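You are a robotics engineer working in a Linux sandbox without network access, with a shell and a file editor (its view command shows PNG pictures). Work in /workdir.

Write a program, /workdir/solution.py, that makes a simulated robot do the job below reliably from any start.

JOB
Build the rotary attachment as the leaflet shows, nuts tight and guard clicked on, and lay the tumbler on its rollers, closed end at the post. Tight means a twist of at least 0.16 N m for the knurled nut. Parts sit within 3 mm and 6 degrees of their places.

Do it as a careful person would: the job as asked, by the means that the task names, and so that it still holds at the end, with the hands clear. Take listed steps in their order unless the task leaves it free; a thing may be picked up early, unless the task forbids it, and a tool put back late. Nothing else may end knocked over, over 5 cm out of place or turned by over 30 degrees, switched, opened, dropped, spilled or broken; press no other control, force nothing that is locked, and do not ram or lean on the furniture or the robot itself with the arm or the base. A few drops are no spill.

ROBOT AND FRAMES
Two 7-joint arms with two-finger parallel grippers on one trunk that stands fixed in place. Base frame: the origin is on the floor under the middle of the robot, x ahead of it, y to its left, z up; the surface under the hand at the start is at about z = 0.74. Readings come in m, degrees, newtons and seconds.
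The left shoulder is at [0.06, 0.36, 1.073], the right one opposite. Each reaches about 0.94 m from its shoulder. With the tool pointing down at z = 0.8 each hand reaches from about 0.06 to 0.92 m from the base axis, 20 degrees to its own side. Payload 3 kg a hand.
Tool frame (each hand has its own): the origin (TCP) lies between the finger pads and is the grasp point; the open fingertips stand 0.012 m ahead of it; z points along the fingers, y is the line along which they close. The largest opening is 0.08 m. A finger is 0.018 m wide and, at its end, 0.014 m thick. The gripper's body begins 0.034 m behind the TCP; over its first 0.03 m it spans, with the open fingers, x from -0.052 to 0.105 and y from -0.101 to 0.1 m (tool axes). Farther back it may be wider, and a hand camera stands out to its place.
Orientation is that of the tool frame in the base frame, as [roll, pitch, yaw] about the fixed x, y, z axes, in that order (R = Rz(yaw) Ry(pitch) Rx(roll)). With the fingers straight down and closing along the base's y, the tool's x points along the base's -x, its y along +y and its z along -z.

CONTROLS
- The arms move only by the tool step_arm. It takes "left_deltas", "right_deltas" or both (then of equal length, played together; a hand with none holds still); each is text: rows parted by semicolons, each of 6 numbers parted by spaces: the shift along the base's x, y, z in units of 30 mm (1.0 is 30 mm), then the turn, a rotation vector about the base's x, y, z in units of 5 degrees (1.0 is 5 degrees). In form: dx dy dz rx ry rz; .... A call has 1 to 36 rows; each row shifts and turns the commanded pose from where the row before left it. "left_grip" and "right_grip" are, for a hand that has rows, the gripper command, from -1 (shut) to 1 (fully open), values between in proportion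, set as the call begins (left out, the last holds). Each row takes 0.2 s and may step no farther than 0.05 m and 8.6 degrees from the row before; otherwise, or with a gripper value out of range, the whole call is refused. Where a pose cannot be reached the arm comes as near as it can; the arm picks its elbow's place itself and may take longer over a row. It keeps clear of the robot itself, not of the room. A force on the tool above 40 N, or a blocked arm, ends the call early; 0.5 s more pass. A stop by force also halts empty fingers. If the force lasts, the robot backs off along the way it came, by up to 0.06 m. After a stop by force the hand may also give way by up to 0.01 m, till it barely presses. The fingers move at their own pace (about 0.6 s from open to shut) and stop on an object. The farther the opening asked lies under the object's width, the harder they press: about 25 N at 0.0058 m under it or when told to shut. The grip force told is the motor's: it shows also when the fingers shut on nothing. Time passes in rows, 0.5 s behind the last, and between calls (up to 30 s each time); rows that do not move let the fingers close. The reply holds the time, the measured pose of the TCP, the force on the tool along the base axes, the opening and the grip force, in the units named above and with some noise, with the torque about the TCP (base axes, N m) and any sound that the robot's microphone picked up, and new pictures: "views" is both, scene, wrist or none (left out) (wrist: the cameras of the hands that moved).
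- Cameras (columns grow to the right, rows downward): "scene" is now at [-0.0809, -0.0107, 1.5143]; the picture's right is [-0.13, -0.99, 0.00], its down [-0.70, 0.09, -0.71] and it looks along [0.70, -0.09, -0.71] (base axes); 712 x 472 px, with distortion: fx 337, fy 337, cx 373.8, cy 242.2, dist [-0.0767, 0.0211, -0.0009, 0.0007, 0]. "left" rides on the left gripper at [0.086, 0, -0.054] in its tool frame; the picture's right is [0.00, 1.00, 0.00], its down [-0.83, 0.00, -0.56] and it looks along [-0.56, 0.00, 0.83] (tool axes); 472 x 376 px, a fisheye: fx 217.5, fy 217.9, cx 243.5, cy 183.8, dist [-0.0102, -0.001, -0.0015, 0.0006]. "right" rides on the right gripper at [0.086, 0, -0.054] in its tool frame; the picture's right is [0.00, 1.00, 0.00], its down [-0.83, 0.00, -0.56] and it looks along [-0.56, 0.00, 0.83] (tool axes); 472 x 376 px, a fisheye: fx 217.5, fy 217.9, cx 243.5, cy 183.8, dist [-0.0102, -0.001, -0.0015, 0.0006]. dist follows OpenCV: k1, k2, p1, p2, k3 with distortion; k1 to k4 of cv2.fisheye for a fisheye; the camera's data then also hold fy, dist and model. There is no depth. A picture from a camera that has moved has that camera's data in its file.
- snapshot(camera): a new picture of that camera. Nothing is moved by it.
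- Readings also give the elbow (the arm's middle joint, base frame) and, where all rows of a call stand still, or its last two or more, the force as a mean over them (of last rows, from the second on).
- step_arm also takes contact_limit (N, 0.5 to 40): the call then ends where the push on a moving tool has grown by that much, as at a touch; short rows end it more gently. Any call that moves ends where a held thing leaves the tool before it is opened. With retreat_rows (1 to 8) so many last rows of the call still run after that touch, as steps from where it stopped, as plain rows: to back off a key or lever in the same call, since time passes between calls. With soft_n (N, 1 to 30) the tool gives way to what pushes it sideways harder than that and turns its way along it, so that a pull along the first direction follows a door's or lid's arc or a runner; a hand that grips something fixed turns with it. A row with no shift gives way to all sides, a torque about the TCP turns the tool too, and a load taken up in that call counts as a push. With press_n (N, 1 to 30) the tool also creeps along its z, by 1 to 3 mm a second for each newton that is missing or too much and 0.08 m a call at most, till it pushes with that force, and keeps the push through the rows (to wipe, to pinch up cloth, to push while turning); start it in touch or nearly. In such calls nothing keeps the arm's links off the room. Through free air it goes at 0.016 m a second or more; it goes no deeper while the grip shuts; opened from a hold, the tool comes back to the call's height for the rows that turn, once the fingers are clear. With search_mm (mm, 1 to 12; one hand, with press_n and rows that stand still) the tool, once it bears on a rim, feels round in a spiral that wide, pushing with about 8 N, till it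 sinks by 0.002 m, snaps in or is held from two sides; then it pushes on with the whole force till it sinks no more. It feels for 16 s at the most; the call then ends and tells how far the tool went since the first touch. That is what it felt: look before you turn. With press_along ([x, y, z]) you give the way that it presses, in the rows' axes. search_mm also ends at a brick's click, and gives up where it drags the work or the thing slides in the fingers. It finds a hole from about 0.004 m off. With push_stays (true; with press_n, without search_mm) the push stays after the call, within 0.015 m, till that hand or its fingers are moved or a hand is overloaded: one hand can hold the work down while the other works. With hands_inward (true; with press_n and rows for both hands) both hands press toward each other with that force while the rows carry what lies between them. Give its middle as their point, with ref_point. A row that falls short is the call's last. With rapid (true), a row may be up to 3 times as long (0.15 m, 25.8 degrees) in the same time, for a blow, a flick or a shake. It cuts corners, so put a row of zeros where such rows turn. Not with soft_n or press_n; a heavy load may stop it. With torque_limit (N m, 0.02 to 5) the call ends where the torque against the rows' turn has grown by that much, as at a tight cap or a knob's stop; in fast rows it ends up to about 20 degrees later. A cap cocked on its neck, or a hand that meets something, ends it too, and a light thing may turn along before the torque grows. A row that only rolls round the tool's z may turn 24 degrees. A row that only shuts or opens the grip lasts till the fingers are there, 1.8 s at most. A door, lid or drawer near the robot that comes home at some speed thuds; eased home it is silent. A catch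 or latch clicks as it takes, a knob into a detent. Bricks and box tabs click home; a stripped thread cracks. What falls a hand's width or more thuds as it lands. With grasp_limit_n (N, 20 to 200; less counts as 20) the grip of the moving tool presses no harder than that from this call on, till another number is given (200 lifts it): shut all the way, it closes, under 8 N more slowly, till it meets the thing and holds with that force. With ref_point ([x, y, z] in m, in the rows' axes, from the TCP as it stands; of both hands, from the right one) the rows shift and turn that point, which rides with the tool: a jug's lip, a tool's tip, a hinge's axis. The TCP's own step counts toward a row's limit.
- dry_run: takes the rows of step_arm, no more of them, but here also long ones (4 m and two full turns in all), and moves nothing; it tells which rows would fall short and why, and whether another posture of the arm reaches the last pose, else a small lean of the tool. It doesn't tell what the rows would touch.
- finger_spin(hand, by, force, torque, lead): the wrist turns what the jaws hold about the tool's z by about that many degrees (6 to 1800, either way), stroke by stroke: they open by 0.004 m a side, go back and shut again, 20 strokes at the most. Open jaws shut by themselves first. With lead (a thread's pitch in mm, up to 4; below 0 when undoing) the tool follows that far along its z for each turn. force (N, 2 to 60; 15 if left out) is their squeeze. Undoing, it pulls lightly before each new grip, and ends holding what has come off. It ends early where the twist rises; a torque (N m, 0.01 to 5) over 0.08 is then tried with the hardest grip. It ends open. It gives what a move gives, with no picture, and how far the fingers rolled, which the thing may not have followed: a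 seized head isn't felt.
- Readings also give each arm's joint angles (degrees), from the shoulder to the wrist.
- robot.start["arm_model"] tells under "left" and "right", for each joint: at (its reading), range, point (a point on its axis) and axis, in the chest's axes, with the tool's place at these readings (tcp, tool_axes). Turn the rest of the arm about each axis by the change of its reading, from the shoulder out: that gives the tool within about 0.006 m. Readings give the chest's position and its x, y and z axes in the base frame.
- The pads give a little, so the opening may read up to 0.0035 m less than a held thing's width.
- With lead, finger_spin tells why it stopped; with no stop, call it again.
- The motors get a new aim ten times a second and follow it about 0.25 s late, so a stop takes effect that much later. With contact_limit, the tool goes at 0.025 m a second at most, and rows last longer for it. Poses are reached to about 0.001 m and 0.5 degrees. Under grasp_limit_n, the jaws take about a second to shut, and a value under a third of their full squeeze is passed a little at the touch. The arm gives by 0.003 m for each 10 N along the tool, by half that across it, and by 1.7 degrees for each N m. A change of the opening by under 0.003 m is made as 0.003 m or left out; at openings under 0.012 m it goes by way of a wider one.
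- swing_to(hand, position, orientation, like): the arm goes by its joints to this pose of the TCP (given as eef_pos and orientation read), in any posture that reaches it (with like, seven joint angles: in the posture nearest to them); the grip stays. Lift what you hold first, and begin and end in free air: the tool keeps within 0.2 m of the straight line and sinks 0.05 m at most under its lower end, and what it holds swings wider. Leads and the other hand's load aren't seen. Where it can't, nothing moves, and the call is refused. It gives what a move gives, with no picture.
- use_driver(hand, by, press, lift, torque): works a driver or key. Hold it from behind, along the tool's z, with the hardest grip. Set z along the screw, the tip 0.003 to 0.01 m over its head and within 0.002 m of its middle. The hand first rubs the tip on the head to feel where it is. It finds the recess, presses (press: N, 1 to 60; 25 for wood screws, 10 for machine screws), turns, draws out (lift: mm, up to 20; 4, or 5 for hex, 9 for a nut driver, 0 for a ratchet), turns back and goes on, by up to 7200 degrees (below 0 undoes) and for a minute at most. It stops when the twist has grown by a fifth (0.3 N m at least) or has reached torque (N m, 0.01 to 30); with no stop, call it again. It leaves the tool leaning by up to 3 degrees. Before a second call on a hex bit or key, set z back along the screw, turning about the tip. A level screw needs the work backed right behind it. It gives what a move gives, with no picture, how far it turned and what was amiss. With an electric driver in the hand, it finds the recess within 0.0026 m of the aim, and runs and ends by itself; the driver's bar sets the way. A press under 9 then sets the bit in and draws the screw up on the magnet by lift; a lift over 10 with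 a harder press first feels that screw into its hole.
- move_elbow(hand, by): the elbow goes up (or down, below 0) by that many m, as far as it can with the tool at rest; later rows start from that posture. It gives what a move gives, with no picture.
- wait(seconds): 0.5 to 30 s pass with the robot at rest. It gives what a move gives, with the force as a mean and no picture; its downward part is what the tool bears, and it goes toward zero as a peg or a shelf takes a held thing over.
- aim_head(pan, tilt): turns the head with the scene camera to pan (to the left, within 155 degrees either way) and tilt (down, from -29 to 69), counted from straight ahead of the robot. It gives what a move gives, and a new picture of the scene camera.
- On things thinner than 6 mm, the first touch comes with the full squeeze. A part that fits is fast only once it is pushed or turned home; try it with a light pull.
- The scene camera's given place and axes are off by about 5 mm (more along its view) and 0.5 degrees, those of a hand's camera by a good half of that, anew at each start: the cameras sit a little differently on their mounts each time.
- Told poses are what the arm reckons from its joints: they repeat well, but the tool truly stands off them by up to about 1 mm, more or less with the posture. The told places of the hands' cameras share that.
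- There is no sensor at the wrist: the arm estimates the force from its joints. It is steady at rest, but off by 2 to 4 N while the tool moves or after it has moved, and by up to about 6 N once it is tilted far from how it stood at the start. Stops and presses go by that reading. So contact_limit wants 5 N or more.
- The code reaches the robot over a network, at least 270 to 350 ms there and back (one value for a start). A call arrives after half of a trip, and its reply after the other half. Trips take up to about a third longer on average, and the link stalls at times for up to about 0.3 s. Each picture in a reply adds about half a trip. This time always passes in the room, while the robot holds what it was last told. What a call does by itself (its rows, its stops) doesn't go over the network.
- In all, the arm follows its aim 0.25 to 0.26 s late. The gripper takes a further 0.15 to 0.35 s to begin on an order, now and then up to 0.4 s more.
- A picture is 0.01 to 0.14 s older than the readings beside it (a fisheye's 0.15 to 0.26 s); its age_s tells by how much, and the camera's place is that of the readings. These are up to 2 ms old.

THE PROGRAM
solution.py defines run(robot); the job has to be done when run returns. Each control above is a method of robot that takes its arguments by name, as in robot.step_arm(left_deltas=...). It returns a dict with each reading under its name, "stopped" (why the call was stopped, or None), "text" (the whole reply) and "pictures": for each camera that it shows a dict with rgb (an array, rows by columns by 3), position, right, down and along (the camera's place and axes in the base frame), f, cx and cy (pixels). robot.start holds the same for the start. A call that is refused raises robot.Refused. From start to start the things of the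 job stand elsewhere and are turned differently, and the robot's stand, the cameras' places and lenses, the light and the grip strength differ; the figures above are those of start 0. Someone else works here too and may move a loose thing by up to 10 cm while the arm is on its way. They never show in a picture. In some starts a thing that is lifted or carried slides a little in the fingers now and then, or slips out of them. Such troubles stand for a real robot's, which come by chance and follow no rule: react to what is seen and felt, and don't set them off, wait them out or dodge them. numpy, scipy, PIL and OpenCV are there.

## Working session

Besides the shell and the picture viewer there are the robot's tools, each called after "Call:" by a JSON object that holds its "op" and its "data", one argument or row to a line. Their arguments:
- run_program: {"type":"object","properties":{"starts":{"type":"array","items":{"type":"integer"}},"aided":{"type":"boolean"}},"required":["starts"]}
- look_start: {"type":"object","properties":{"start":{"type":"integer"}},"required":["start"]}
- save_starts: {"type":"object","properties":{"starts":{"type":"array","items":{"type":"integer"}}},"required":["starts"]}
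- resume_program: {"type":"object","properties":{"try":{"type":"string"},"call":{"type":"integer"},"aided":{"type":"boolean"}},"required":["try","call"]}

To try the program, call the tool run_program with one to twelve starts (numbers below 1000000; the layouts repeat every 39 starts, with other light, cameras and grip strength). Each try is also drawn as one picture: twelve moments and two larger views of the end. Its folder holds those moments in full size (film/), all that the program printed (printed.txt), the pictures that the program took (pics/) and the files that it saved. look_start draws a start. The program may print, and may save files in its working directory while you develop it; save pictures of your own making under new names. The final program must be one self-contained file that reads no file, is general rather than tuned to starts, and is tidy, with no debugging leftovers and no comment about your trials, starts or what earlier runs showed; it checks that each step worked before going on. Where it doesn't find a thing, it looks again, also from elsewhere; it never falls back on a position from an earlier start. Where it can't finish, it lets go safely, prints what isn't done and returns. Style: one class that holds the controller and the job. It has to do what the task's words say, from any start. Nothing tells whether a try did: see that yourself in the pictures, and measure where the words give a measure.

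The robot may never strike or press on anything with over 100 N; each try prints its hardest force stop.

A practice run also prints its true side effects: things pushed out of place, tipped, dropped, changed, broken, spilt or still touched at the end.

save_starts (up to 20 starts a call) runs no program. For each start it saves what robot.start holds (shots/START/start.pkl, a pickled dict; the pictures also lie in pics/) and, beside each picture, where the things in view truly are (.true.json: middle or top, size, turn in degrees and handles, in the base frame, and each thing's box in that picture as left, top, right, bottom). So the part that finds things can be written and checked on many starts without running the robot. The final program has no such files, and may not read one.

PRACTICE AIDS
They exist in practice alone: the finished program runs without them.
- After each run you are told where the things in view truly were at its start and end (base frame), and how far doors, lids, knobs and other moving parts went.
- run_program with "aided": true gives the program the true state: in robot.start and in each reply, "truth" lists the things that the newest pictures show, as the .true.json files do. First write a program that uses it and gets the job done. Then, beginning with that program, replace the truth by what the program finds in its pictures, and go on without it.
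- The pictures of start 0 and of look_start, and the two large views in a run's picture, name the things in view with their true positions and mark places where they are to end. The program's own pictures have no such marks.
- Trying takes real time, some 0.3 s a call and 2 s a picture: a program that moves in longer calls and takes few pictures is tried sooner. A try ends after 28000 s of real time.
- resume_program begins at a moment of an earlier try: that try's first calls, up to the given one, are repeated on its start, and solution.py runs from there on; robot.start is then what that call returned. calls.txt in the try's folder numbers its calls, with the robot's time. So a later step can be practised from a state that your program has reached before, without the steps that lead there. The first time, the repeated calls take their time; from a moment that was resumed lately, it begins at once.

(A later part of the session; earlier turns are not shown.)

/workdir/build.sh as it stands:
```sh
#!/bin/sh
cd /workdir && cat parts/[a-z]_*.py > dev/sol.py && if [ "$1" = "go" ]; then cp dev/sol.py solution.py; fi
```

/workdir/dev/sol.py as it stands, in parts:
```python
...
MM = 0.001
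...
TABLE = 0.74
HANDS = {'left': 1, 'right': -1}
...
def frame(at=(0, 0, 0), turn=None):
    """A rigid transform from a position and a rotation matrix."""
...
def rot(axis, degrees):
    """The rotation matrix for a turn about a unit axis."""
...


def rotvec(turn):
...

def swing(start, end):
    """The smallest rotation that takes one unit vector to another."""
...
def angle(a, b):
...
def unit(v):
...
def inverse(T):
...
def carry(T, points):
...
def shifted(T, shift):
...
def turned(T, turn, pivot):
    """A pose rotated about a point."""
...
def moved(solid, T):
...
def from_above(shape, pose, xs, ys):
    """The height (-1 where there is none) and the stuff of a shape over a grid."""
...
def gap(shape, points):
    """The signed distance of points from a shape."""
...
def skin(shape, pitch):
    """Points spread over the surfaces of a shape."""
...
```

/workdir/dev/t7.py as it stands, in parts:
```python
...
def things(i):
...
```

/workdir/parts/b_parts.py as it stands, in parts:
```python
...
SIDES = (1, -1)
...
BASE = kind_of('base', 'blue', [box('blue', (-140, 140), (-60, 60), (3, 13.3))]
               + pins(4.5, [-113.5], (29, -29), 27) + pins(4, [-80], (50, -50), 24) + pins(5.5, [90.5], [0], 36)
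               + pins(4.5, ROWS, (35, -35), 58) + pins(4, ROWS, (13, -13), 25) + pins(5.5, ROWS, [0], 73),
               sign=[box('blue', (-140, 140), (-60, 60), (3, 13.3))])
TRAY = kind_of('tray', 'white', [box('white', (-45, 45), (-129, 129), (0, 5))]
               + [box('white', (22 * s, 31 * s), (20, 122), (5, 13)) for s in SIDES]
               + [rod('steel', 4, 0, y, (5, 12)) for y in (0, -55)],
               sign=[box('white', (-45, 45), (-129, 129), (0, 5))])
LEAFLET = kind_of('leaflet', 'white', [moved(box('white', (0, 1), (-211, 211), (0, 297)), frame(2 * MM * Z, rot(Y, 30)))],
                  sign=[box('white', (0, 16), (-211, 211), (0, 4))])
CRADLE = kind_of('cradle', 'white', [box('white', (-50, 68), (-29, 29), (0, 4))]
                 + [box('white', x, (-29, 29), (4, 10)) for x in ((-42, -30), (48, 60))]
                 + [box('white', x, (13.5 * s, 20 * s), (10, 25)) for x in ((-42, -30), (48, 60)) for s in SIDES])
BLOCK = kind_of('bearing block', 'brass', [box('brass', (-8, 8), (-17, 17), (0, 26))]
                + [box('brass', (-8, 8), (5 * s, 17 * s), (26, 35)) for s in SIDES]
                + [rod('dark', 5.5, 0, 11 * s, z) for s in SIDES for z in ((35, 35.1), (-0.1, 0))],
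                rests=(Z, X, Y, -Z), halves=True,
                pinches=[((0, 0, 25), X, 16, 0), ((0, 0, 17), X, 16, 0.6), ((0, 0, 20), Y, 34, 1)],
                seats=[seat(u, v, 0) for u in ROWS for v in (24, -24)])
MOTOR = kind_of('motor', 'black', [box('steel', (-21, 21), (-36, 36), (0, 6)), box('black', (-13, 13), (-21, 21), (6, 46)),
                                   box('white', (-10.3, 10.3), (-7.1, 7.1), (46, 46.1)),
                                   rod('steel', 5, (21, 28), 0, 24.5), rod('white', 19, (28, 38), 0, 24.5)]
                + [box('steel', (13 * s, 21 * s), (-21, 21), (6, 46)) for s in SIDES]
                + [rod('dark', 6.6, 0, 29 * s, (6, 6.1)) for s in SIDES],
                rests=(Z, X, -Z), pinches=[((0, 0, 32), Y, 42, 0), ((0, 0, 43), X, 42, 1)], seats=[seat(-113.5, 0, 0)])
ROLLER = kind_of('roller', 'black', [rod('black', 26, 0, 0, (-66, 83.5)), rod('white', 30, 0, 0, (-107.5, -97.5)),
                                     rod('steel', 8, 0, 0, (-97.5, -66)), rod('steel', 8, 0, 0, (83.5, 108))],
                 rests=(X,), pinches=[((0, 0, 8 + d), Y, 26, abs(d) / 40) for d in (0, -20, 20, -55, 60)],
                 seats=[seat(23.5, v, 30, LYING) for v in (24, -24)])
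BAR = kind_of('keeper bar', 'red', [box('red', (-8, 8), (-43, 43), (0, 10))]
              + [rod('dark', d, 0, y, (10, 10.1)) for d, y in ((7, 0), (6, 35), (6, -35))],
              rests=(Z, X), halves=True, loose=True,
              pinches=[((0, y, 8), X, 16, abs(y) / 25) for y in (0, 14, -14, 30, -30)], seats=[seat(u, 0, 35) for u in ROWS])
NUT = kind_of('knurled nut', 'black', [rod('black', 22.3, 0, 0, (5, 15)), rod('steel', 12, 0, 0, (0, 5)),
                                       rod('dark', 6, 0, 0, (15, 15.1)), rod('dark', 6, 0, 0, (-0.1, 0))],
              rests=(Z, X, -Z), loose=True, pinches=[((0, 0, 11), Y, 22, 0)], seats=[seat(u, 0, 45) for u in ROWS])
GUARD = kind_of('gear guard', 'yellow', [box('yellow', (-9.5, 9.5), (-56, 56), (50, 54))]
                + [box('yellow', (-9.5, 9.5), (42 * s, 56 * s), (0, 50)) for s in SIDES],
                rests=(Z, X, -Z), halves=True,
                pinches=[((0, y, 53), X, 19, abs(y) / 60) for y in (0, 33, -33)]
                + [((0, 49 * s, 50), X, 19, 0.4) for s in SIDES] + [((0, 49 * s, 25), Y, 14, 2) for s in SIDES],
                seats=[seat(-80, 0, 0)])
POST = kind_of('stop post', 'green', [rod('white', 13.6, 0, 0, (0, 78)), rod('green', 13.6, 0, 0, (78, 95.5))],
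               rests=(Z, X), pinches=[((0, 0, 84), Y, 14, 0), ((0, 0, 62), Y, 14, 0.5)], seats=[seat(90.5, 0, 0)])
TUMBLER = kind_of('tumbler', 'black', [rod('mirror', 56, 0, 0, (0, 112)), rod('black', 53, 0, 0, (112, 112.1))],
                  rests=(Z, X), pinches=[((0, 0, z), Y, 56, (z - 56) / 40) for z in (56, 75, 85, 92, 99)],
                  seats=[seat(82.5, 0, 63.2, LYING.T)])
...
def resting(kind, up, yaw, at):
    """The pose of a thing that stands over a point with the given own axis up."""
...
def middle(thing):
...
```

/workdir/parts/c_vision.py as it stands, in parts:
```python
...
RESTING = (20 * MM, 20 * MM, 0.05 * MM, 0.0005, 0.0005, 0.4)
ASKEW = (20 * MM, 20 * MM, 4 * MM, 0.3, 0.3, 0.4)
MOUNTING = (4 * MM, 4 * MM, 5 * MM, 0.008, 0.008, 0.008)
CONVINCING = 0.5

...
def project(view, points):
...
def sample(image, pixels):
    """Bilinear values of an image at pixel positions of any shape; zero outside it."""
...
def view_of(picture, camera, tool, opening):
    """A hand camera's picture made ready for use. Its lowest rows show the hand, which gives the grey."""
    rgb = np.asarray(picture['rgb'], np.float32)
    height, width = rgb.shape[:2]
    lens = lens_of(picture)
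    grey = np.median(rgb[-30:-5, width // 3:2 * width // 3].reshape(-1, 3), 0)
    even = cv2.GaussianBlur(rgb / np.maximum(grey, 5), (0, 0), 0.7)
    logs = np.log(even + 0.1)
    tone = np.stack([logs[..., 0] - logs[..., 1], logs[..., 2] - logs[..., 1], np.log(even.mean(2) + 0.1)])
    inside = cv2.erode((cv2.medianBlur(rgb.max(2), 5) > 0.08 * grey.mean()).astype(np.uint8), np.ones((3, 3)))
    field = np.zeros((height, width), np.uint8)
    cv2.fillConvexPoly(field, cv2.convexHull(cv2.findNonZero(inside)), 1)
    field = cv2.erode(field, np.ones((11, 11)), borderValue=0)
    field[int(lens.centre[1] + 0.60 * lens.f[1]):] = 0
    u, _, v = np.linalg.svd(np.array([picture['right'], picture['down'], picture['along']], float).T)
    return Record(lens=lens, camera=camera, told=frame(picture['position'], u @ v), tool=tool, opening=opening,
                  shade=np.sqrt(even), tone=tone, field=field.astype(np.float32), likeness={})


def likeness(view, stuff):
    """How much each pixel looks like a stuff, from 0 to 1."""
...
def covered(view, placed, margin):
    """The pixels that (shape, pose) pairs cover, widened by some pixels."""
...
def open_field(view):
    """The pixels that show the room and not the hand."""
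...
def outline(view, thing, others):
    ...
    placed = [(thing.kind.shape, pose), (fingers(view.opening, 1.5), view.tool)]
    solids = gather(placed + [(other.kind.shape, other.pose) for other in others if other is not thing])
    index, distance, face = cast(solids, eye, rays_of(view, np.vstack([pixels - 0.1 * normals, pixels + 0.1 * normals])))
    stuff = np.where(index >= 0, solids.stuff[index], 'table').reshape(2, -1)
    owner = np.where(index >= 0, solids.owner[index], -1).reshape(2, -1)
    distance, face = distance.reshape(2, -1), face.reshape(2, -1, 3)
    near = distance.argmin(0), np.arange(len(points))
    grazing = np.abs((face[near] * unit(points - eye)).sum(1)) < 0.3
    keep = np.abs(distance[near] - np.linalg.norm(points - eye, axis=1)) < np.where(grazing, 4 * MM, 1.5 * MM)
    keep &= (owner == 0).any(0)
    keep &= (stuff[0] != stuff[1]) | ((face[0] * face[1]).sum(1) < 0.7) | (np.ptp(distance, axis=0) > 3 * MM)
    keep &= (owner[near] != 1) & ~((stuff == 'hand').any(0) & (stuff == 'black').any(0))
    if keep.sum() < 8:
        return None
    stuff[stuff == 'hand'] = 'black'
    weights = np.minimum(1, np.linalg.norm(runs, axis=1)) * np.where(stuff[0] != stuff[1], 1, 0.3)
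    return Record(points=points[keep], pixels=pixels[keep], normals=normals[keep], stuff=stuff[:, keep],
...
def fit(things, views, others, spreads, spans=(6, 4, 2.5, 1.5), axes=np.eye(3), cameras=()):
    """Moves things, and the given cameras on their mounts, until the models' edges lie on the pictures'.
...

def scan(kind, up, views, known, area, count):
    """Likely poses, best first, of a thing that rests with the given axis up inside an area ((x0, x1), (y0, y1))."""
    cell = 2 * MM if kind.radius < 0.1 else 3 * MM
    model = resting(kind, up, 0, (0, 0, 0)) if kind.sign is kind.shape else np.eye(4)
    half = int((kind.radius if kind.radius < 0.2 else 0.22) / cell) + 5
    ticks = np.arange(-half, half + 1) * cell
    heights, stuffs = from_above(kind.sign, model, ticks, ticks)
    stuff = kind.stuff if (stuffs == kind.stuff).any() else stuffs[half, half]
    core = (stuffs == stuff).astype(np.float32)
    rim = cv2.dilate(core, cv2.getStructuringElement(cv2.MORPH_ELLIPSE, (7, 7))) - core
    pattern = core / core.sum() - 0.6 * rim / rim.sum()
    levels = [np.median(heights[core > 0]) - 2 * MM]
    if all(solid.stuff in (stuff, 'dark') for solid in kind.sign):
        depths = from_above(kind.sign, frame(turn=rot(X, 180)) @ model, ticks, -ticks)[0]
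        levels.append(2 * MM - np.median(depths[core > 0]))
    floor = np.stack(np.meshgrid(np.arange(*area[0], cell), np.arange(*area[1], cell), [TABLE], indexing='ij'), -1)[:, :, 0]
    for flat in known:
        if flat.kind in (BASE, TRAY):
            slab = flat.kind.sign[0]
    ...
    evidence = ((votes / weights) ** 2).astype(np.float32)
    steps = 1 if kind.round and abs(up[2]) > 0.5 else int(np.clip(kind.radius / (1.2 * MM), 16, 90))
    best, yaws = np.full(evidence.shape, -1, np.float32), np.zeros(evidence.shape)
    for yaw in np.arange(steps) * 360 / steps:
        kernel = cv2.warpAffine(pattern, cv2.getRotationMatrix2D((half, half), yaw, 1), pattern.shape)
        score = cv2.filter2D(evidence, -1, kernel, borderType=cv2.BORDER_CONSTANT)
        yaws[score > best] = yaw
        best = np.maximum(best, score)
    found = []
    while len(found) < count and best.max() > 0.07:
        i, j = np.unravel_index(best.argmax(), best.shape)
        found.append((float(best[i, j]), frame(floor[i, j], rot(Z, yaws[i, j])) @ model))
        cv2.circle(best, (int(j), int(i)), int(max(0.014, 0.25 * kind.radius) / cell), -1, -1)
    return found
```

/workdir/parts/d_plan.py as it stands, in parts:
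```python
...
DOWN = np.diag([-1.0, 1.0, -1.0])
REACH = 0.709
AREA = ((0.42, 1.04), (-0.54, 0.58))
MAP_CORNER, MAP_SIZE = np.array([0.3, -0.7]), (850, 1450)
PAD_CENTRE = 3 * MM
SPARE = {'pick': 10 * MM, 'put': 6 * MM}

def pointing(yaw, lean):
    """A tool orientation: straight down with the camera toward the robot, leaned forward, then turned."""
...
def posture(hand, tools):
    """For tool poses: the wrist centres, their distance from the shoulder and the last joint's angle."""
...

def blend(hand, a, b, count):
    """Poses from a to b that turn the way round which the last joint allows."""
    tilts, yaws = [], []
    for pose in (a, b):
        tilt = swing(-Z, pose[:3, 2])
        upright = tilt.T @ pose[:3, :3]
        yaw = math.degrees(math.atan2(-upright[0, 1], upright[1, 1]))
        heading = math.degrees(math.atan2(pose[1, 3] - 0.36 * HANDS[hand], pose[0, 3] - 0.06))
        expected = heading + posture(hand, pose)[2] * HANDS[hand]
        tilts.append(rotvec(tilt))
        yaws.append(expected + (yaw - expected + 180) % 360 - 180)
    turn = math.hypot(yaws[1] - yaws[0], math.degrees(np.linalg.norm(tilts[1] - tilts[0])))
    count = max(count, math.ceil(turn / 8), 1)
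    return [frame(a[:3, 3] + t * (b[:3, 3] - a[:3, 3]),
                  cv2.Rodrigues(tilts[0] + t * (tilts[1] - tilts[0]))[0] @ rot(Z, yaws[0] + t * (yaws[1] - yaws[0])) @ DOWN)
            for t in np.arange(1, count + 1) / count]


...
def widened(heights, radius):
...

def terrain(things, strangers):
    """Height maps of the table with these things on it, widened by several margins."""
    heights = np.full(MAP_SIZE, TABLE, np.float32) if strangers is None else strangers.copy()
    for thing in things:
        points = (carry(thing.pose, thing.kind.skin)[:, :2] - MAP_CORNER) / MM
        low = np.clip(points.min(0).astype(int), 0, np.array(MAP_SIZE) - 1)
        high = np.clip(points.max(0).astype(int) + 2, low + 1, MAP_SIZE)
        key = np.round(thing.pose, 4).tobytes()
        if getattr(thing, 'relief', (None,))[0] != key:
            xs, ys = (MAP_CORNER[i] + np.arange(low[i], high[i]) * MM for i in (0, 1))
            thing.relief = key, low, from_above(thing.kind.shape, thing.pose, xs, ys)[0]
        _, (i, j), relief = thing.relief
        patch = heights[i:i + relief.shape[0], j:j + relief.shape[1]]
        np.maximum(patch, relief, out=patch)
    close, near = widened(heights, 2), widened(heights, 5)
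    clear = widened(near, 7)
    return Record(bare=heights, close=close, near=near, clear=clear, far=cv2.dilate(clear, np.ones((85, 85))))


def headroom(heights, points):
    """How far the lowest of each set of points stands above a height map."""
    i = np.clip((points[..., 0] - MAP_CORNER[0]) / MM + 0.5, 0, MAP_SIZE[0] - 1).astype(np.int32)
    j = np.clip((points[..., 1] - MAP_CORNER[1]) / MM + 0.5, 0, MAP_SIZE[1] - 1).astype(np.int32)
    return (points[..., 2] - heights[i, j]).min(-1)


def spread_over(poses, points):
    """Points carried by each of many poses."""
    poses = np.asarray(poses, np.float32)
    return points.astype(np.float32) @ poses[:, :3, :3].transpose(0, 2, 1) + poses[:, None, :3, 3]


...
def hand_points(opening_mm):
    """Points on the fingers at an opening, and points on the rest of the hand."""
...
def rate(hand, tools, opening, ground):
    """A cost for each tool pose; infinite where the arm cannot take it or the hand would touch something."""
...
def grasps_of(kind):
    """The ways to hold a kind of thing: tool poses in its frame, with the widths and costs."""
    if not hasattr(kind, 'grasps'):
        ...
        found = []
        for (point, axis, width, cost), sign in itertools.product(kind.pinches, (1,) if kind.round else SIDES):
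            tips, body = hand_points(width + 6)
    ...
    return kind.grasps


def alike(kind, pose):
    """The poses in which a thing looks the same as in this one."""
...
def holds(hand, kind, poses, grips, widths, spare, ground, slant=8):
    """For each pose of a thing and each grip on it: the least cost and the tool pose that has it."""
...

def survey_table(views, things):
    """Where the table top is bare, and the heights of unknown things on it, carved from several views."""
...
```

```bash
cd /workdir; df -h . | tail -1; python - <<'E'
p='parts/c_vision.py'; s=open(p).read()
s=s.replace("np.where(grazing, 4 * MM, 1.5 * MM)","np.where(grazing, 12 * MM, 1.5 * MM)")
s=s.replace('''def scan(kind, up, views, known, area, count):
    """Likely poses, best first, of a thing that rests with the given axis up inside an area ((x0, x1), (y0, y1))."""''',
'''def scan(kind, up, views, known, area, table_top=None):
    """Yields likely poses, best first, of a thing that rests with the given axis up inside ((x0, x1), (y0, y1))."""''')
s=s.replace('''    rim = cv2.dilate(core, cv2.getStructuringElement(cv2.MORPH_ELLIPSE, (7, 7))) - core
    pattern = core / core.sum() - 0.6 * rim / rim.sum()''','''    rim = widened(core, 4) - widened(core, 1)
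    pattern = core / core.sum() - 0.9 * rim / rim.sum()''')
old=s[s.index("    found = []\n    while len(found) < count"):]
new='''    if table_top is not None:
        best[~under(table_top, floor)] = -1
    lowest = max(0.06, 0.3 * best.max())
    while best.max() > lowest:
        i, j = np.unravel_index(best.argmax(), best.shape)
        pose = frame(floor[i, j], rot(Z, yaws[i, j])) @ model
        yield pose
        corners = (carry(pose, skin(kind.sign, 8 * MM))[:, 1::-1] - floor[0, 0, 1::-1]) / cell
        cv2.fillConvexPoly(best, cv2.convexHull(np.round(corners).astype(np.int32)), -1)
        cv2.circle(best, (int(j), int(i)), int(0.016 / cell), -1, -1)


'''
s=s.replace(old,new)
open(p,'w').write(s)

p='parts/d_plan.py'; s=open(p).read()
s=s.replace('''    count = max(count, math.ceil(turn / 8), 1)
''','''    count = math.ceil(1.5 * max(np.linalg.norm(b[:3, 3] - a[:3, 3]) / pace, turn / 8, 0.1))
    times = np.arange(1, count + 1) / count
''').replace("def blend(hand, a, b, count):","def blend(hand, a, b, pace=0.045):").replace("for t in np.arange(1, count + 1) / count]","for t in times * times * (3 - 2 * times)]")
s=s.replace('"""Poses from a to b that turn the way round which the last joint allows."""','"""Poses that ease from a to b, at most a pace apart, turning the way round that the last joint allows."""')
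old=s[s.index("def headroom("):s.index("def spread_over")]
new='''def under(layer, points):
    """The values of a map under points."""
    i = np.clip((points[..., 0] - MAP_CORNER[0]) / MM + 0.5, 0, MAP_SIZE[0] - 1).astype(np.int32)
    j = np.clip((points[..., 1] - MAP_CORNER[1]) / MM + 0.5, 0, MAP_SIZE[1] - 1).astype(np.int32)
    return layer[i, j]


def headroom(heights, points):
    """How far the lowest of each set of points stands above a height map."""
    return (points[..., 2] - under(heights, points)).min(-1)


'''
s=s.replace(old,new)
s=s.replace("(1,) if kind.round else SIDES):","(1,) if len(kind.turns) > 1 else SIDES):")
old=s[s.index("def survey_table"):]
new='''def free_spots(kind, up, ground, table_top, near, count=14):
    """Poses in which a thing can be set down on bare, level ground near a point."""
    upright = abs(up[2]) > 0.5
    yaws = (0,) if upright and kind.round else range(0, 180 if upright and len(kind.turns) == 2 else 360, 30)
    models = np.array([resting(kind, up, yaw, (0, 0, 0)) for yaw in yaws])
    points = spread_over(models, skin(kind.shape, 9 * MM))
    places = np.array(list(itertools.product(np.arange(0.55, 0.9, 0.015), np.arange(-0.35, 0.45, 0.015), [0])))
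    chosen, poses = [], []
    for place in places[np.argsort(np.linalg.norm(places[:, :2] - near[:2], axis=1))]:
        if len(chosen) < count and all(np.linalg.norm(place - other) > 0.04 for other in chosen):
            floor = under(ground.bare, points + place).min(1)
            level = (under(ground.clear, points + place).max(1) < floor + MM) & (floor < TABLE + 0.015)
            level &= under(table_top, points + place).all(1)
            poses += [shifted(model, place + height * Z) for model, height in zip(models[level], floor[level])]
            chosen += [place] * int(level.any())
    return poses


def floor_votes(views, things, points):
    """For each point: how many views see past it at all, see bare table, and see table or a known thing."""
    votes = np.zeros(points.shape, int)
    for view in views:
        if view.floor is None or view.floor[0] != len(things):
            known = covered(view, [(t.kind.shape, t.pose) for t in things], 3)
            floor = np.maximum(likeness(view, 'table'), likeness(view, 'bench')) > 0.4
            plain = np.maximum(floor | (likeness(view, 'yellow') > 0.3), known)
            view.floor = len(things), np.dstack([open_field(view), floor * (1 - known), plain]).astype(np.float32)
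        seen = sample(view.floor[1], project(view, points)) > 0.5
        votes += seen & seen[..., :1] & (np.linalg.norm(points - view.told[:3, 3], axis=-1, keepdims=True) < 0.55)
    return votes


def coarse_grid():
    xs, ys = (MAP_CORNER[i] + np.arange(2, MAP_SIZE[i], 4) * MM for i in (0, 1))
    return np.stack(np.meshgrid(xs, ys, [TABLE], indexing='ij'), -1)[:, :, 0]


def full_size(layer):
    return cv2.resize(layer, MAP_SIZE[::-1], interpolation=cv2.INTER_NEAREST)


def table_outline(views):
    """A map of where the table top is."""
    votes = floor_votes(views, [], coarse_grid())
    bare = cv2.morphologyEx((votes[..., 1] > 0.6 * votes[..., 0]).astype(np.uint8), cv2.MORPH_OPEN, np.ones((5, 5)))
    top = np.zeros(bare.shape, np.uint8)
    cv2.fillConvexPoly(top, cv2.convexHull(cv2.findNonZero(bare)), 1)
    return full_size(cv2.erode(top, np.ones((3, 3)))) > 0


def carve(views, things, table_top):
    """A height map of whatever else stands on the table: the space through which no view sees past."""
    grid = coarse_grid()
    votes = floor_votes(views, things, grid)
    standing = (under(table_top, grid) & (votes[..., 0] > 1) & (votes[..., 2] == 0)).astype(np.uint8)
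    standing = cv2.morphologyEx(standing, cv2.MORPH_OPEN, np.ones((3, 3))) > 0
    heights = np.full(standing.shape, TABLE, np.float32)
    for level in np.arange(1, 20) * 0.01:
        heights[standing] = TABLE + level
        above = floor_votes(views, things, grid[standing] + level * Z)
        standing[standing] = (above[:, 0] > 0) & (above[:, 2] == 0)
    return full_size(heights)


'''
s=s.replace(old,new)
s=s.replace("REACH = 0.709\n","REACH = 0.709\n").replace("SPARE = {'pick': 10 * MM, 'put': 6 * MM}","PICK_SPARE, PUT_SPARE = 10 * MM, 6 * MM")
open(p,'w').write(s)
p='parts/c_vision.py'; s=open(p).read()
s=s.replace("field=field.astype(np.float32), likeness={})","field=field.astype(np.float32), likeness={}, floor=None)")
open(p,'w').write(s)
E
cat > parts/e_job.py <<'E'
# ----------------------------------------------------------------------------------------- the job

CAMERA_ON_TOOL = np.array([0.086, 0, -0.054]), unit([-0.56, 0, 0.83])
IN_HAND = (3 * MM, 0.5 * MM, 1 * MM, 0.008, 0.08, 0.008)
STAYING = (3 * MM, 3 * MM, 0.05 * MM, 0.0005, 0.0005, 0.03)
ON_PINS = (1 * MM, 1 * MM, 3 * MM, 0.04, 0.04, 0.03)
NEAR_SPANS = (12, 8, 5, 3, 1.5)
HOVER = 55 * MM
HOP_COST = 3.5
THREAD = 6 * MM
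NUT_TWIST = 0.16


class RotaryBuilder:
    """Drives the two arms through the leaflet's steps. A step that goes wrong raises RuntimeError."""

    def __init__(self, robot):
        self.robot = robot
        self.reply = robot.start
        self.cameras = {hand: Record(error=np.eye(4)) for hand in HANDS}
        self.things = []
        self.base = None
        self.table_top = None
        self.strangers = None
        self.working = None
        self.held = None

    def note(self, text):
        print(f'{self.reply["clock"]:6.1f} s  {text}')

    # Moving

    def tool(self, hand):
        turn = Rotation.from_euler('xyz', self.reply[f'{hand}_orientation'], degrees=True)
        return frame(self.reply[f'{hand}_eef_pos'], turn.as_matrix())

    def opening(self, hand):
        return self.reply[f'{hand}_width']

    def play(self, hand, poses, opening=None, look=False, **options):
        """Steps a hand through poses, a row each. Tells whether it got through without a stop."""
        path = [self.tool(hand)] + list(poses) + [poses[-1]] * look
        rows = [np.r_[(b[:3, 3] - a[:3, 3]) / 0.03, np.degrees(rotvec(b[:3, :3] @ a[:3, :3].T)) / 5]
                for a, b in zip(path, path[1:])]
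        if opening is not None:
            options[f'{hand}_grip'] = float(np.clip(opening / 0.04 - 1, -1, 1))
        for first in range(0, len(rows), 36):
            text = ';'.join(' '.join(f'{v:.4f}' for v in row) for row in rows[first:first + 36])
            if look and first + 36 >= len(rows):
                options['views'] = 'wrist'
            try:
                self.reply = self.robot.step_arm(**{f'{hand}_deltas': text}, **options)
            except self.robot.Refused as refusal:
                raise RuntimeError(f'a move was refused: {refusal}')
            if self.held:
                self.held.pose = self.tool(hand) @ self.held.in_hand
                if self.opening(hand) < self.held.width - 5 * MM:
                    raise RuntimeError(f'the {self.held.kind.name} slipped out of the fingers')
            if self.reply['stopped']:
                return False
        return True

    def move(self, hand, pose, pace=0.045, **options):
        return self.play(hand, blend(hand, self.tool(hand), pose, pace), **options)

    def grip(self, hand, opening, rows=1):
        self.play(hand, [self.tool(hand)] * rows, opening)

    def home_in(self, hand, pose):
        """Moves to a pose nearby and takes out what the joints' friction leaves of the way."""
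        aim = pose
        for _ in range(3):
            if not self.move(hand, aim, 0.02):
                raise RuntimeError(f'the {hand} hand was stopped: {self.reply["stopped"]}')
            left = (pose[:3, 3] - self.tool(hand)[:3, 3]) * [1, 1, 0]
            if np.linalg.norm(left) < 0.6 * MM:
                return
            aim = shifted(pose, 0.3 * MM * unit(left))

    def others(self, *excepted):
        return [thing for thing in self.things if all(thing is not other for other in excepted)]

    def ground(self, without=None, strangers=True):
        return terrain(self.others(without, self.held), self.strangers if strangers else None)

    def travel(self, hand, goal, opening=None, look=False):
        """Takes a hand up, over everything on the way, and down to a pose."""
        if self.working not in (None, hand):
            self.park(self.working)
        self.working = hand
        start = self.tool(hand)
        points = np.vstack(hand_points(round(max(self.opening(hand), opening or 0) / MM)))
        if self.held:
            points = np.vstack([points, carry(self.held.in_hand, self.held.kind.skin)])
        corners = [start, goal]
        if np.linalg.norm(goal[:2, 3] - start[:2, 3]) > 6 * MM or np.linalg.norm(rotvec(goal[:3, :3] @ start[:3, :3].T)) > 0.1:
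            track, ground = np.array([start] + blend(hand, start, goal, 0.012)), self.ground()
            room = np.minimum(headroom(ground.clear, spread_over(track, points)) - 15 * MM,
                              headroom(ground.far, posture(hand, track)[0][:, None]) - 0.06)
            if room.min() < 0:
                level = (track[:, 2, 3] - room).max()
                corners[1:1] = [shifted(pose, (level - pose[2, 3]) * Z) for pose in corners if pose[2, 3] < level]
        path = [pose for a, b in zip(corners, corners[1:]) for pose in blend(hand, a, b)]
        if not self.play(hand, path, opening, look):
            raise RuntimeError(f'the {hand} hand was stopped on its way: {self.reply["stopped"]}')
        if np.linalg.norm(self.tool(hand)[:3, 3] - goal[:3, 3]) > 0.01:
            raise RuntimeError(f'the {hand} hand did not get to its place')

    def park(self, hand):
        self.working = hand
        self.travel(hand, frame((0.42, 0.45 * HANDS[hand], 1.0), pointing(0, 0)))
        self.working = None

    # Looking

    def view(self, hand):
        """The newest picture of a hand's camera."""
        if hand not in (self.reply.get('pictures') or {}):
            self.reply = {**self.reply, **self.robot.snapshot(camera=hand)}
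        return view_of(self.reply['pictures'][hand], self.cameras[hand], self.tool(hand), self.opening(hand))

    def look_at(self, hand, point, yaw, distance=0.28):
        """A view of a point, from as near to the asked side as the arm allows; None if it allows none."""
        tools, costs = [], []
        for turn, lean, away in itertools.product(range(-90, 91, 15), (-15, 0, 15), (1, 1.2, 1.5)):
            R = pointing(yaw + turn, lean)
            tools.append(frame(point - R @ (CAMERA_ON_TOOL[0] + away * distance * CAMERA_ON_TOOL[1]), R))
            costs.append(abs(turn) / 25 + 6 * (away - 1))
        tools = np.array(tools)
        tools[:, 2, 3] = np.maximum(tools[:, 2, 3], TABLE + (0.09 if self.strangers is not None else 0.17))
        costs = costs + rate(hand, np.array([shifted(tool, -0.025 * Z) for tool in tools]), 0.08, self.ground())
        if not np.isfinite(costs.min()):
            return None
        self.travel(hand, tools[costs.argmin()], 0.08, look=True)
        return self.view(hand)

    def locate(self, thing, views, spans, askew=False):
        """Fits a loose thing to the views: level on what it stands on, or askew if that matches clearly better."""
        kind, others = thing.kind, self.others(thing)
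        eye = np.mean([view.told[:3, 3] for view in views], 0)
        free = Record(kind=kind, pose=thing.pose, quality=0)
        if askew or kind.loose:
            fit([free], views, others, [ASKEW], spans)
        level = Record(kind=kind, pose=free.pose)
        if kind.seats:
            level.pose = levelled(kind, free.pose, relief_of(others), eye)
        fit([level], views, others, [RESTING], spans)
        best = level if level.quality > free.quality - 0.04 else free
        thing.pose, thing.quality, thing.support = best.pose, best.quality, best.support

    def seek(self, kind, views, wanted, area=AREA, thorough=False):
        """Up to so many things of a kind that these views show and that are not known yet, best first."""
        found = []
        for up in kind.rests:
            symmetric = abs(up[2]) > 0.5 and (len(kind.turns) > 1 or kind is LEAFLET)
            good = 0
            for guess in itertools.islice(scan(kind, up, views, self.things, area, self.table_top), wanted + 4):
                tried = [Record(kind=kind, pose=turned(guess, rot(Z, flip), carry(guess, kind.middle)), seat=None)
                         for flip in ((0,) if symmetric else (0, 180))]
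                for thing in tried:
                    self.locate(thing, views, (10, 6, 4), thorough)
                    if thing.quality > 0.6 * CONVINCING:
                        self.locate(thing, views, (4, 2.5, 1.5), thorough)
                best = max(tried, key=lambda thing: thing.quality)
                best.quality -= 0.04 * (up is not kind.rests[0])
                if best.quality > CONVINCING and not any(overlap(best, other) for other in self.loose(kind) + self.seated(kind)):
                    rivals = [other for other in found if overlap(best, other)]
                    if all(other.quality < best.quality for other in rivals):
                        found = [other for other in found if not overlap(best, other)] + [best]
                    good += best.quality > CERTAIN
                if good >= wanted:
                    break
            if good >= wanted and not (kind.loose or thorough):
                break
        return sorted(found, key=lambda thing: -thing.quality)[:wanted]

    def hunt(self, kind, near):
        """Looks for one more thing of a kind: from several sides around a point, then all over the table."""
        around = np.clip([(near[i] - 0.18, near[i] + 0.18) for i in (0, 1)], *np.transpose(AREA)[..., None])
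        rounds = [(around, [(near[0], near[1], yaw) for yaw in (0, 70, -70)])]
        rounds += [(AREA, [(x, y, yaw) for x, yaw in ((0.6, 45), (0.85, 0), (0.7, -45))]) for y in (0.05, 0.35, -0.25)]
        for area, stops in rounds:
            views = []
            for x, y, yaw in stops:
                hand = 'left' if y > 0.05 or (y > -0.1 and self.working == 'left') else 'right'
                views += filter(None, [self.look_at(hand, np.array([x, y, TABLE]), yaw)])
                if len(views) > 1 and (found := self.seek(kind, views, 1, area, thorough=True)):
                    if found[0].quality > CERTAIN or yaw < 0:
                        self.things += found
                        reach = (middle(found[0])[1::-1] - MAP_CORNER[::-1]) / MM
                        cv2.circle(self.strangers, reach.astype(int).tolist(), int(kind.radius / MM) + 15, TABLE, -1)
                        return
        raise RuntimeError(f'no {kind.name} was found')

    def survey(self):
        """Looks over the table from all sides of the base."""
        views = [self.view(hand) for hand in HANDS]
        further = [(hand, np.array([x, 0.15 * side, TABLE])) for x in (0.75, 0.6, 0.9) for hand, side in HANDS.items()]
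        while not self.find_base(views):
            if not further:
                raise RuntimeError('the base was not found')
            views += filter(None, [self.look_at(*further.pop(0), 0, 0.4)])
        centre = self.base.pose[:3, 3]
        stations = {'right': (((-0.02, -0.30), 0), ((-0.02, -0.12), 80), ((-0.12, -0.12), 40), ((-0.04, -0.05), -15)),
                    'left': (((0.04, 0.30), 0), ((-0.12, 0.30), 20), ((-0.10, 0.10), -85), ((-0.03, 0.08), 0))}
        self.map_table([view for hand, stops in stations.items() for offset, yaw in stops
                        if (view := self.look_at(hand, centre + (*offset, 0), yaw))])

    def find_base(self, views):
        ways = [Record(kind=BASE, pose=guess @ frame(turn=rot(Z, flip)), seat=None)
                for guess in itertools.islice(scan(BASE, Z, views, [], AREA), 1) for flip in (0, 180)]
        for way in ways:
            fit([way], views, [], [RESTING], spans=(12, 8, 5, 3))
        ways = [way for way in ways if way.quality > 0.2]
        if ways:
            self.base = max(ways, key=lambda way: way.quality)
            self.things = [self.base]
        return bool(ways)

    def map_table(self, views):
        """Calibrates the hand cameras on the base, then finds the parts and whatever else stands about."""
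        cameras = list(self.cameras.values())
        self.find_base(views)
        fit(self.things, views, [], [RESTING], spans=(8, 6, 4, 2.5, 1.5), cameras=cameras)
        if self.base.quality < CONVINCING:
            raise RuntimeError('the base was not recognised')
        self.things += self.seek(LEAFLET, views, 1, ((self.base.pose[0, 3] + 0.06, AREA[0][1] + 0.05), AREA[1]))
        self.table_top = table_outline(views)
        for kind in (TRAY, ROLLER, TUMBLER, MOTOR, GUARD, BAR, POST, BLOCK, NUT):
            self.things += self.seek(kind, views, len(kind.seats) or 1)
        for roller in self.loose(ROLLER):
            if roller.pose[2, 3] > TABLE + 0.018:
                yaw = math.degrees(math.atan2(roller.pose[1, 2], roller.pose[0, 2]))
                self.things.append(Record(kind=CRADLE, pose=frame((*roller.pose[:2, 3], TABLE), rot(Z, yaw)), seat=None))
        sure = [thing for thing in self.things if any(thing.kind is kind for kind in (BASE, TRAY, BLOCK, MOTOR, GUARD, POST))]
        fit(sure, views, self.things, [RESTING] * len(sure), spans=(2.5, 1.5), cameras=cameras)
        self.strangers = carve(views, self.things, self.table_top)

    def loose(self, kind):
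        return [thing for thing in self.things if thing.kind is kind and thing.seat is None]

    def seated(self, kind=None):
        return [thing for thing in self.things if thing.seat is not None and (kind is None or thing.kind is kind)]

    def sight_base(self, views):
        """Brings the place of the base, and of all that sits on it, up to date."""
        fixed = [thing for thing in self.seated() if not thing.kind.round]
        shape = BASE.shape + [moved(solid, thing.seat) for thing in fixed for solid in thing.kind.shape]
        whole = Record(kind=Record(shape=shape, middle=BASE.middle), pose=self.base.pose)
        fit([whole], views, self.others(self.base, *fixed), [STAYING], (8, 5, 3, 1.5))
        if whole.quality < 0.8 * CONVINCING:
            tries = [Record(kind=whole.kind, pose=guess @ frame(turn=rot(Z, flip)))
                     for guess in [self.base.pose, *itertools.islice(scan(BASE, Z, views, [], AREA), 1)] for flip in (0, 180)]
            for other in tries:
                fit([other], views, self.others(self.base, *self.seated()), [RESTING], (25, 16, 10, 6, 3, 1.5))
            whole = max(tries, key=lambda other: other.quality)
            if whole.quality < CONVINCING:
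                return False
        yaw = math.degrees(math.atan2(whole.pose[1, 0], whole.pose[0, 0]))
        self.base.pose, self.base.quality = frame((*whole.pose[:2, 3], TABLE), rot(Z, yaw)), whole.quality
        for thing in self.seated():
            thing.pose = self.base.pose @ thing.seat
        return True

    def sight_held(self, view):
        """Finds how the held thing sits in the fingers; it may have slid or turned there."""
        thing, best = self.held, Record(quality=-1)
        slides = itertools.product((0, 5, 10), (0, 6, -6), (0, 12, -12, 25, -25))
        for count, (down, across, turn) in enumerate(slides):
            slid = frame((across * MM, 0, down * MM), rot(Y, turn))
            guess = Record(kind=thing.kind, pose=view.tool @ slid @ thing.in_hand)
            spreads = IN_HAND if count == 0 else np.multiply(IN_HAND, (1, 1, 3, 1, 1, 1))
            fit([guess], [view], self.others(thing), [spreads], NEAR_SPANS, axes=view.tool[:3, :3])
            best = guess if guess.quality > best.quality + 0.03 * (count > 0) else best
            if best.quality > CERTAIN:
                break
        thing.quality = best.quality
        if best.quality < 0.8 * CONVINCING:
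            raise RuntimeError(f'the {thing.kind.name} is not seen clearly in the fingers')
        thing.pose, thing.in_hand = best.pose, inverse(view.tool) @ best.pose

    # Planning

    def route(self, thing, goal, ground):
        """The first leg of the cheapest way to a goal: straight there, or by way of a spot on the table."""
        kind, grasps = thing.kind, grasps_of(thing.kind)

        def costs(hand, poses, chosen, spare):
            return holds(hand, kind, poses, grasps.tool[chosen], grasps.width[chosen], spare, ground)[0]

        def leg(hand, total, target):
            spot, grasp = np.unravel_index(total.argmin(), total.shape)
            return Record(cost=total.min() + 0.3 * (self.working not in (None, hand)), hand=hand, thing=thing, grasp=grasp,
                          target=target[spot], final=target[spot] is goal, ground=ground)

        def via(known, spots, spare):
            """The costs of all grasps at the spots, for the few that are cheapest at the leg's other end."""
            result = np.full((len(spots), len(known)), np.inf)
            options = alike(kind, spots[0])[None] @ grasps.tool[:, None]
            possible = ((np.abs(options[..., 2, 1]) < 0.14) & (options[..., 2, 2] < -0.35)).any(1)
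            merit = np.where(possible, known + 4 * (1 + options[..., 2, 2].min(1)), np.inf)
            chosen = np.argsort(merit)[:min(24, np.isfinite(merit).sum())]
            if len(chosen):
                result[:, chosen] = known[chosen] + costs(hand, spots, chosen, spare) + grasps.cost[chosen]
            return result

        picks, puts, legs = {}, {}, []
        tilt = angle(thing.pose[2, :3], goal[2, :3]) if kind is not ROLLER else 0
        for hand in HANDS:
            picks[hand] = costs(hand, [thing.pose], slice(None), PICK_SPARE)[0]
            puts[hand] = costs(hand, [goal], slice(None), PUT_SPARE)[0]
            awkward = 2 * HOP_COST * (tilt > 12 and kind is not TUMBLER)
            legs.append(leg(hand, (picks[hand] + puts[hand] + grasps.cost + awkward)[None], [goal]))
        if min(option.cost for option in legs) > HOP_COST + 2:
            near = np.array([0.68, np.clip((middle(thing)[1] + goal[1, 3]) / 2, -0.05, 0.15)])
            for up in kind.rests[:2 if tilt > 100 and kind is not TUMBLER else 1]:
                if spots := free_spots(kind, up, ground, self.table_top, near):
                    onward = np.full(len(spots), np.inf)
                    for hand in HANDS:
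                        onward = np.minimum(onward, via(puts[hand], spots, PICK_SPARE).min(1))
                    aside = [np.linalg.norm(spot[:2, 3] - near) for spot in spots]
                    onward = np.minimum(onward, 30 + 10 * (up is not kind.rests[0])) + 3 * np.array(aside) + HOP_COST
                    for hand in HANDS:
                        legs.append(leg(hand, via(picks[hand], spots, PUT_SPARE) + onward[:, None], spots))
        return min(legs, key=lambda option: option.cost)

    def plan(self, kind, goal):
        """The next leg for one of the loose things of a kind."""
        if not self.loose(kind):
            self.hunt(kind, self.base.pose[:3, 3])
        for strangers in (True, False):
            best = Record(cost=np.inf)
            for thing in sorted(self.loose(kind), key=lambda t: np.linalg.norm(middle(t) - goal[:3, 3])):
                if best.cost > HOP_COST + 2:
                    best = min(best, self.route(thing, goal, self.ground(thing, strangers)), key=lambda leg: leg.cost)
            if best.cost < 30 or (np.isfinite(best.cost) and not strangers):
                return best
        raise RuntimeError(f'no hand can bring the {kind.name} to its place')

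E
cat >> parts/d_plan.py <<'E'
E
python - <<'E'
p='/workdir/parts/d_plan.py'; s=open(p).read()
old=s[s.index("def terrain("):s.index("def under(")]
new='''def relief_of(things, strangers=None):
    """The height map of the table with these things on it."""
    heights = np.full(MAP_SIZE, TABLE, np.float32) if strangers is None else strangers.copy()
    for thing in things:
        key = np.round(thing.pose, 4).tobytes()
        if getattr(thing, 'relief', (None,))[0] != key:
            points = (carry(thing.pose, thing.kind.skin)[:, :2] - MAP_CORNER) / MM
            low = np.clip(points.min(0).astype(int), 0, np.array(MAP_SIZE) - 1)
            high = np.clip(points.max(0).astype(int) + 2, low + 1, MAP_SIZE)
            xs, ys = (MAP_CORNER[i] + np.arange(low[i], high[i]) * MM for i in (0, 1))
            thing.relief = key, low, from_above(thing.kind.shape, thing.pose, xs, ys)[0]
        _, (i, j), relief = thing.relief
        patch = heights[i:i + relief.shape[0], j:j + relief.shape[1]]
        np.maximum(patch, relief, out=patch)
    return heights


def terrain(things, strangers):
    """That height map, widened by several margins."""
    heights = relief_of(things, strangers)
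    near = widened(heights, 5)
    clear = widened(near, 7)
    return Record(bare=heights, close=widened(heights, 2), near=near, clear=clear, far=cv2.dilate(clear, np.ones((85, 85))))


def levelled(kind, pose, heights, eye):
    """The nearest pose in which a thing rests on a height map, slid along the line of sight."""
    up = pose[2, :3]
    if kind.round and abs(up[2]) < 0.7:
        rest = unit(up * [1, 1, 0])
    else:
        rest = np.eye(3)[np.abs(up).argmax()] * np.sign(up[np.abs(up).argmax()])
    pose = turned(pose, swing(pose[:3, :3] @ rest, Z), carry(pose, kind.middle))
    points = carry(pose, kind.skin)
    floor = np.min([under(heights, points + 2 * MM * side) for side in (X, -X, Y, -Y)], 0)
    rises = floor - points[:, 2]
    rise = rises[rises < 12 * MM].max(initial=TABLE - points[:, 2].min())
    sight = carry(pose, kind.middle) - eye
    return shifted(pose, rise * sight / sight[2])


'''
s=s.replace(old,new); open(p,'w').write(s)
p='/workdir/parts/b_parts.py'; s=open(p).read()
s+='''
def overlap(a, b):
    """Whether two things of one kind are taken to be in the same place."""
    inside = gap(a.kind.shape, carry(inverse(b.pose) @ a.pose, a.kind.skin)).min() < -3 * MM
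    return inside or np.linalg.norm(middle(a) - middle(b)) < 0.012


'''
s=s.replace("rests=(X,), pinches=[((0, 0, 8 + d)","rests=(X,), loose=True, pinches=[((0, 0, 8 + d)")
open(p,'w').write(s)
p='/workdir/parts/c_vision.py'; s=open(p).read()
s=s.replace("CONVINCING = 0.5","CONVINCING, CERTAIN = 0.5, 0.6")
open(p,'w').write(s)
E
./build.sh; cd dev; (python u2.py 1 3 6 > o1.txt &  python u2.py 7 37 2 > o2.txt; wait); cat o1.txt o2.txt | cut -c1-170
```

```text
/dev/vda        252G  1.7G   80G   2% /
1 13.6 s [array([ 2.46,  0.23, -6.52, -2.72,  5.29, -5.12]), array([ 0.41,  1.26, -1.57, -3.5 , -3.73,  5.39])]
   leaflet       [966.6 123.7 870.4] yaw   -0.8 tilt   0.0 q 0.69 n 819
   tray          [646.  192.3 746.5] yaw    0.1 tilt   0.0 q 0.69 n 1071
   tumbler       [817.4 -35.4 796. ] yaw    0.0 tilt   0.0 q 0.58 n 702 | err [ 1.4 -0.4  0. ] 0 deg true tilt 0
   knurled nut   [701.2 137.4 747.6] yaw    0.0 tilt   0.0 q 0.76 n 214 | err [ 2.2 -0.6 -0.9] 4 deg true tilt 4
   knurled nut   [612.9 150.1 752.6] yaw   -0.4 tilt   0.0 q 0.75 n 136 | err [ 1.9 -0.9  0.1] 0 deg true tilt 0
3 19.0 s [array([ 3.77, -0.84,  3.57, -5.49,  3.8 , -1.74]), array([ 0.66,  0.64, -2.55,  0.93,  1.27, -0.77])]
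   leaflet       [968.3  -3.2 870.4] yaw    0.3 tilt   0.0 q 0.67 n 841
   tray          [643.5  47.5 746.5] yaw    0.2 tilt   0.0 q 0.67 n 1100
   roller        [ 730.8 -308.3  759.9] yaw   -8.6 tilt  90.3 q 0.74 n 610 | err [-1.2  0.7 -3.1] 0 deg true tilt 90
   roller        [ 731.  -248.7  760.8] yaw   -3.9 tilt  90.3 q 0.71 n 721 | err [-1.   2.3 -2.2] 0 deg true tilt 90
   motor         [925.2 283.4 763.1] yaw  108.0 tilt   0.0 q 0.76 n 1193 | err [-0.8  2.4  0.1] 1 deg true tilt 0
   bearing block [750.9 301.  757.6] yaw  -84.1 tilt   0.0 q 0.69 n 313 | err [-2.1  2.   0.1] 0 deg true tilt 0
   bearing block [819.2 332.2 757.6] yaw   15.2 tilt   0.0 q 0.67 n 305 | err [-1.8  2.2  0.1] 1 deg true tilt 0
   bearing block [591.1 267.6 757.6] yaw   72.1 tilt   0.0 q 0.61 n 158 | err [-1.9  1.6  0.1] 3 deg true tilt 0
   bearing block [608.9 326.3 757.6] yaw   81.1 tilt   0.0 q 0.59 n 146 | err [-2.1  2.3  0.1] 1 deg true tilt 0
   knurled nut   [642.  115.8 752.6] yaw   -0.1 tilt   0.0 q 0.74 n 148 | err [-1.   1.8  0.1] 0 deg true tilt 0
   MISSING tumbler       [ 844. -185.  796.] yaw    6.0 tilt   0.0 q -1.00 n -1
6 18.2 s [array([ 1.51,  4.89, -0.25,  2.2 ,  6.82, -1.13]), array([-0.99,  0.54,  0.78, -3.14,  6.6 , -2.8 ])]
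   leaflet       [970.8  96.9 870.4] yaw    0.3 tilt   0.0 q 0.73 n 789
   tray          [645.8 144.1 746.6] yaw    0.4 tilt   0.0 q 0.62 n 1075
   tumbler       [762.5 -67.1 796.1] yaw    0.4 tilt   0.0 q 0.59 n 752 | err [0.5 0.9 0.1] 0 deg true tilt 0
   motor         [947.8 368.8 763. ] yaw  -70.4 tilt   0.0 q 0.68 n 1187 | err [1.8 3.8 0. ] 2 deg true tilt 0
   bearing block [797.5 392.2 757.6] yaw  140.9 tilt   0.0 q 0.64 n 379 | err [-0.5  2.2  0.1] 1 deg true tilt 0
   bearing block [690.2 453.3 757.6] yaw -121.2 tilt   0.0 q 0.60 n 261 | err [-0.8  2.3  0.1] 1 deg true tilt 0
   bearing block [737.  413.  757.6] yaw    1.4 tilt   0.0 q 0.61 n 375 | err [-1.   2.   0.1] 0 deg true tilt 0
   knurled nut   [696.7  74.  751.6] yaw  176.7 tilt  48.3 q 0.70 n 205 | err [0.7 0.  1.1] 21 deg true tilt 42
   knurled nut   [633.2  94.4 752.6] yaw    0.1 tilt   0.0 q 0.67 n 169 | err [ 2.2 -0.6  0.1] 0 deg true tilt 0
7 12.2 s [array([-0.92,  0.57, -2.86, -3.77, -1.61,  1.57]), array([ 0.14,  0.36,  0.51, -1.84,  1.19,  0.14])]
   leaflet       [969.7  94.7 870.4] yaw   -0.0 tilt   0.0 q 0.79 n 879
   tray          [645.1 143.2 746.5] yaw    0.0 tilt   0.0 q 0.70 n 1107
   motor         [789.2 426.  763.1] yaw  108.6 tilt   0.0 q 0.68 n 1097 | err [-3.8 17.   0.1] 180 deg true tilt 0
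   knurled nut   [698.9 100.5 749.7] yaw    4.2 tilt  30.1 q 0.75 n 223 | err [-0.1  0.5  0.2] 29 deg true tilt 23
37 13.7 s [array([ 0.52,  0.09, -0.87, -4.11,  1.21, -2.54]), array([-1.66, -0.69,  1.63,  2.71,  6.91, -4.2 ])]
   leaflet       [1025.8   52.5  870.4] yaw    0.3 tilt   0.0 q 0.74 n 879
   tray          [695.8  93.6 746.5] yaw    0.3 tilt   0.0 q 0.73 n 1102
   roller        [ 783.7 -258.4  764.1] yaw    2.1 tilt  90.3 q 0.71 n 613 | err [1.7 0.6 1.1] 0 deg true tilt 90
   roller        [ 783.9 -199.4  764.1] yaw   10.1 tilt  90.1 q 0.70 n 744 | err [1.9 1.6 1.1] 0 deg true tilt 90
   tumbler       [ 793.9 -127.5  796.1] yaw    0.6 tilt   0.0 q 0.65 n 787 | err [2.9 1.5 0.1] 0 deg true tilt 0
   motor         [755.6 260.7 763.1] yaw  -90.9 tilt   0.0 q 0.71 n 1500 | err [ -0.4 -15.3   0.1] 180 deg true tilt 0
   gear guard    [715.  -91.3 767. ] yaw  163.1 tilt   0.0 q 0.80 n 618 | err [2.  0.7 0. ] 0 deg true tilt 0
   keeper bar    [694.9 137.  758.1] yaw   91.3 tilt   0.0 q 0.84 n 567 | err [0.9 2.  0.1] 0 deg true tilt 0
   bearing block [782.  378.8 757.6] yaw -104.6 tilt   0.0 q 0.72 n 279 | err [-1.   1.8  0.1] 0 deg true tilt 0
   bearing block [928.2 315.8 757.6] yaw -103.5 tilt   0.0 q 0.69 n 364 | err [0.2 2.8 0.1] 1 deg true tilt 0
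   bearing block [723.4 381.5 757.6] yaw -121.9 tilt   0.0 q 0.64 n 265 | err [-0.6  2.5  0.1] 0 deg true tilt 0
2 18.6 s [array([ -4.43,  -1.79,  -2.45,   1.69,   8.04, -10.33]), array([-1.13, -2.7 , -0.84, -3.65,  3.53,  1.6 ])]
   leaflet       [968.7  -4.3 870.4] yaw    0.3 tilt   0.0 q 0.77 n 759
   tray          [644.6  45.5 746.5] yaw    0.1 tilt   0.0 q 0.62 n 1083
   motor         [652.8 285.1 763. ] yaw  -22.3 tilt   0.0 q 0.66 n 1002 | err [14.8 -7.9  0. ] 179 deg true tilt 0
   knurled nut   [595.  -44.4 750.2] yaw    4.4 tilt  44.1 q 0.70 n 157 | err [ 1.   0.6 -0.3] 8 deg true tilt 42
```

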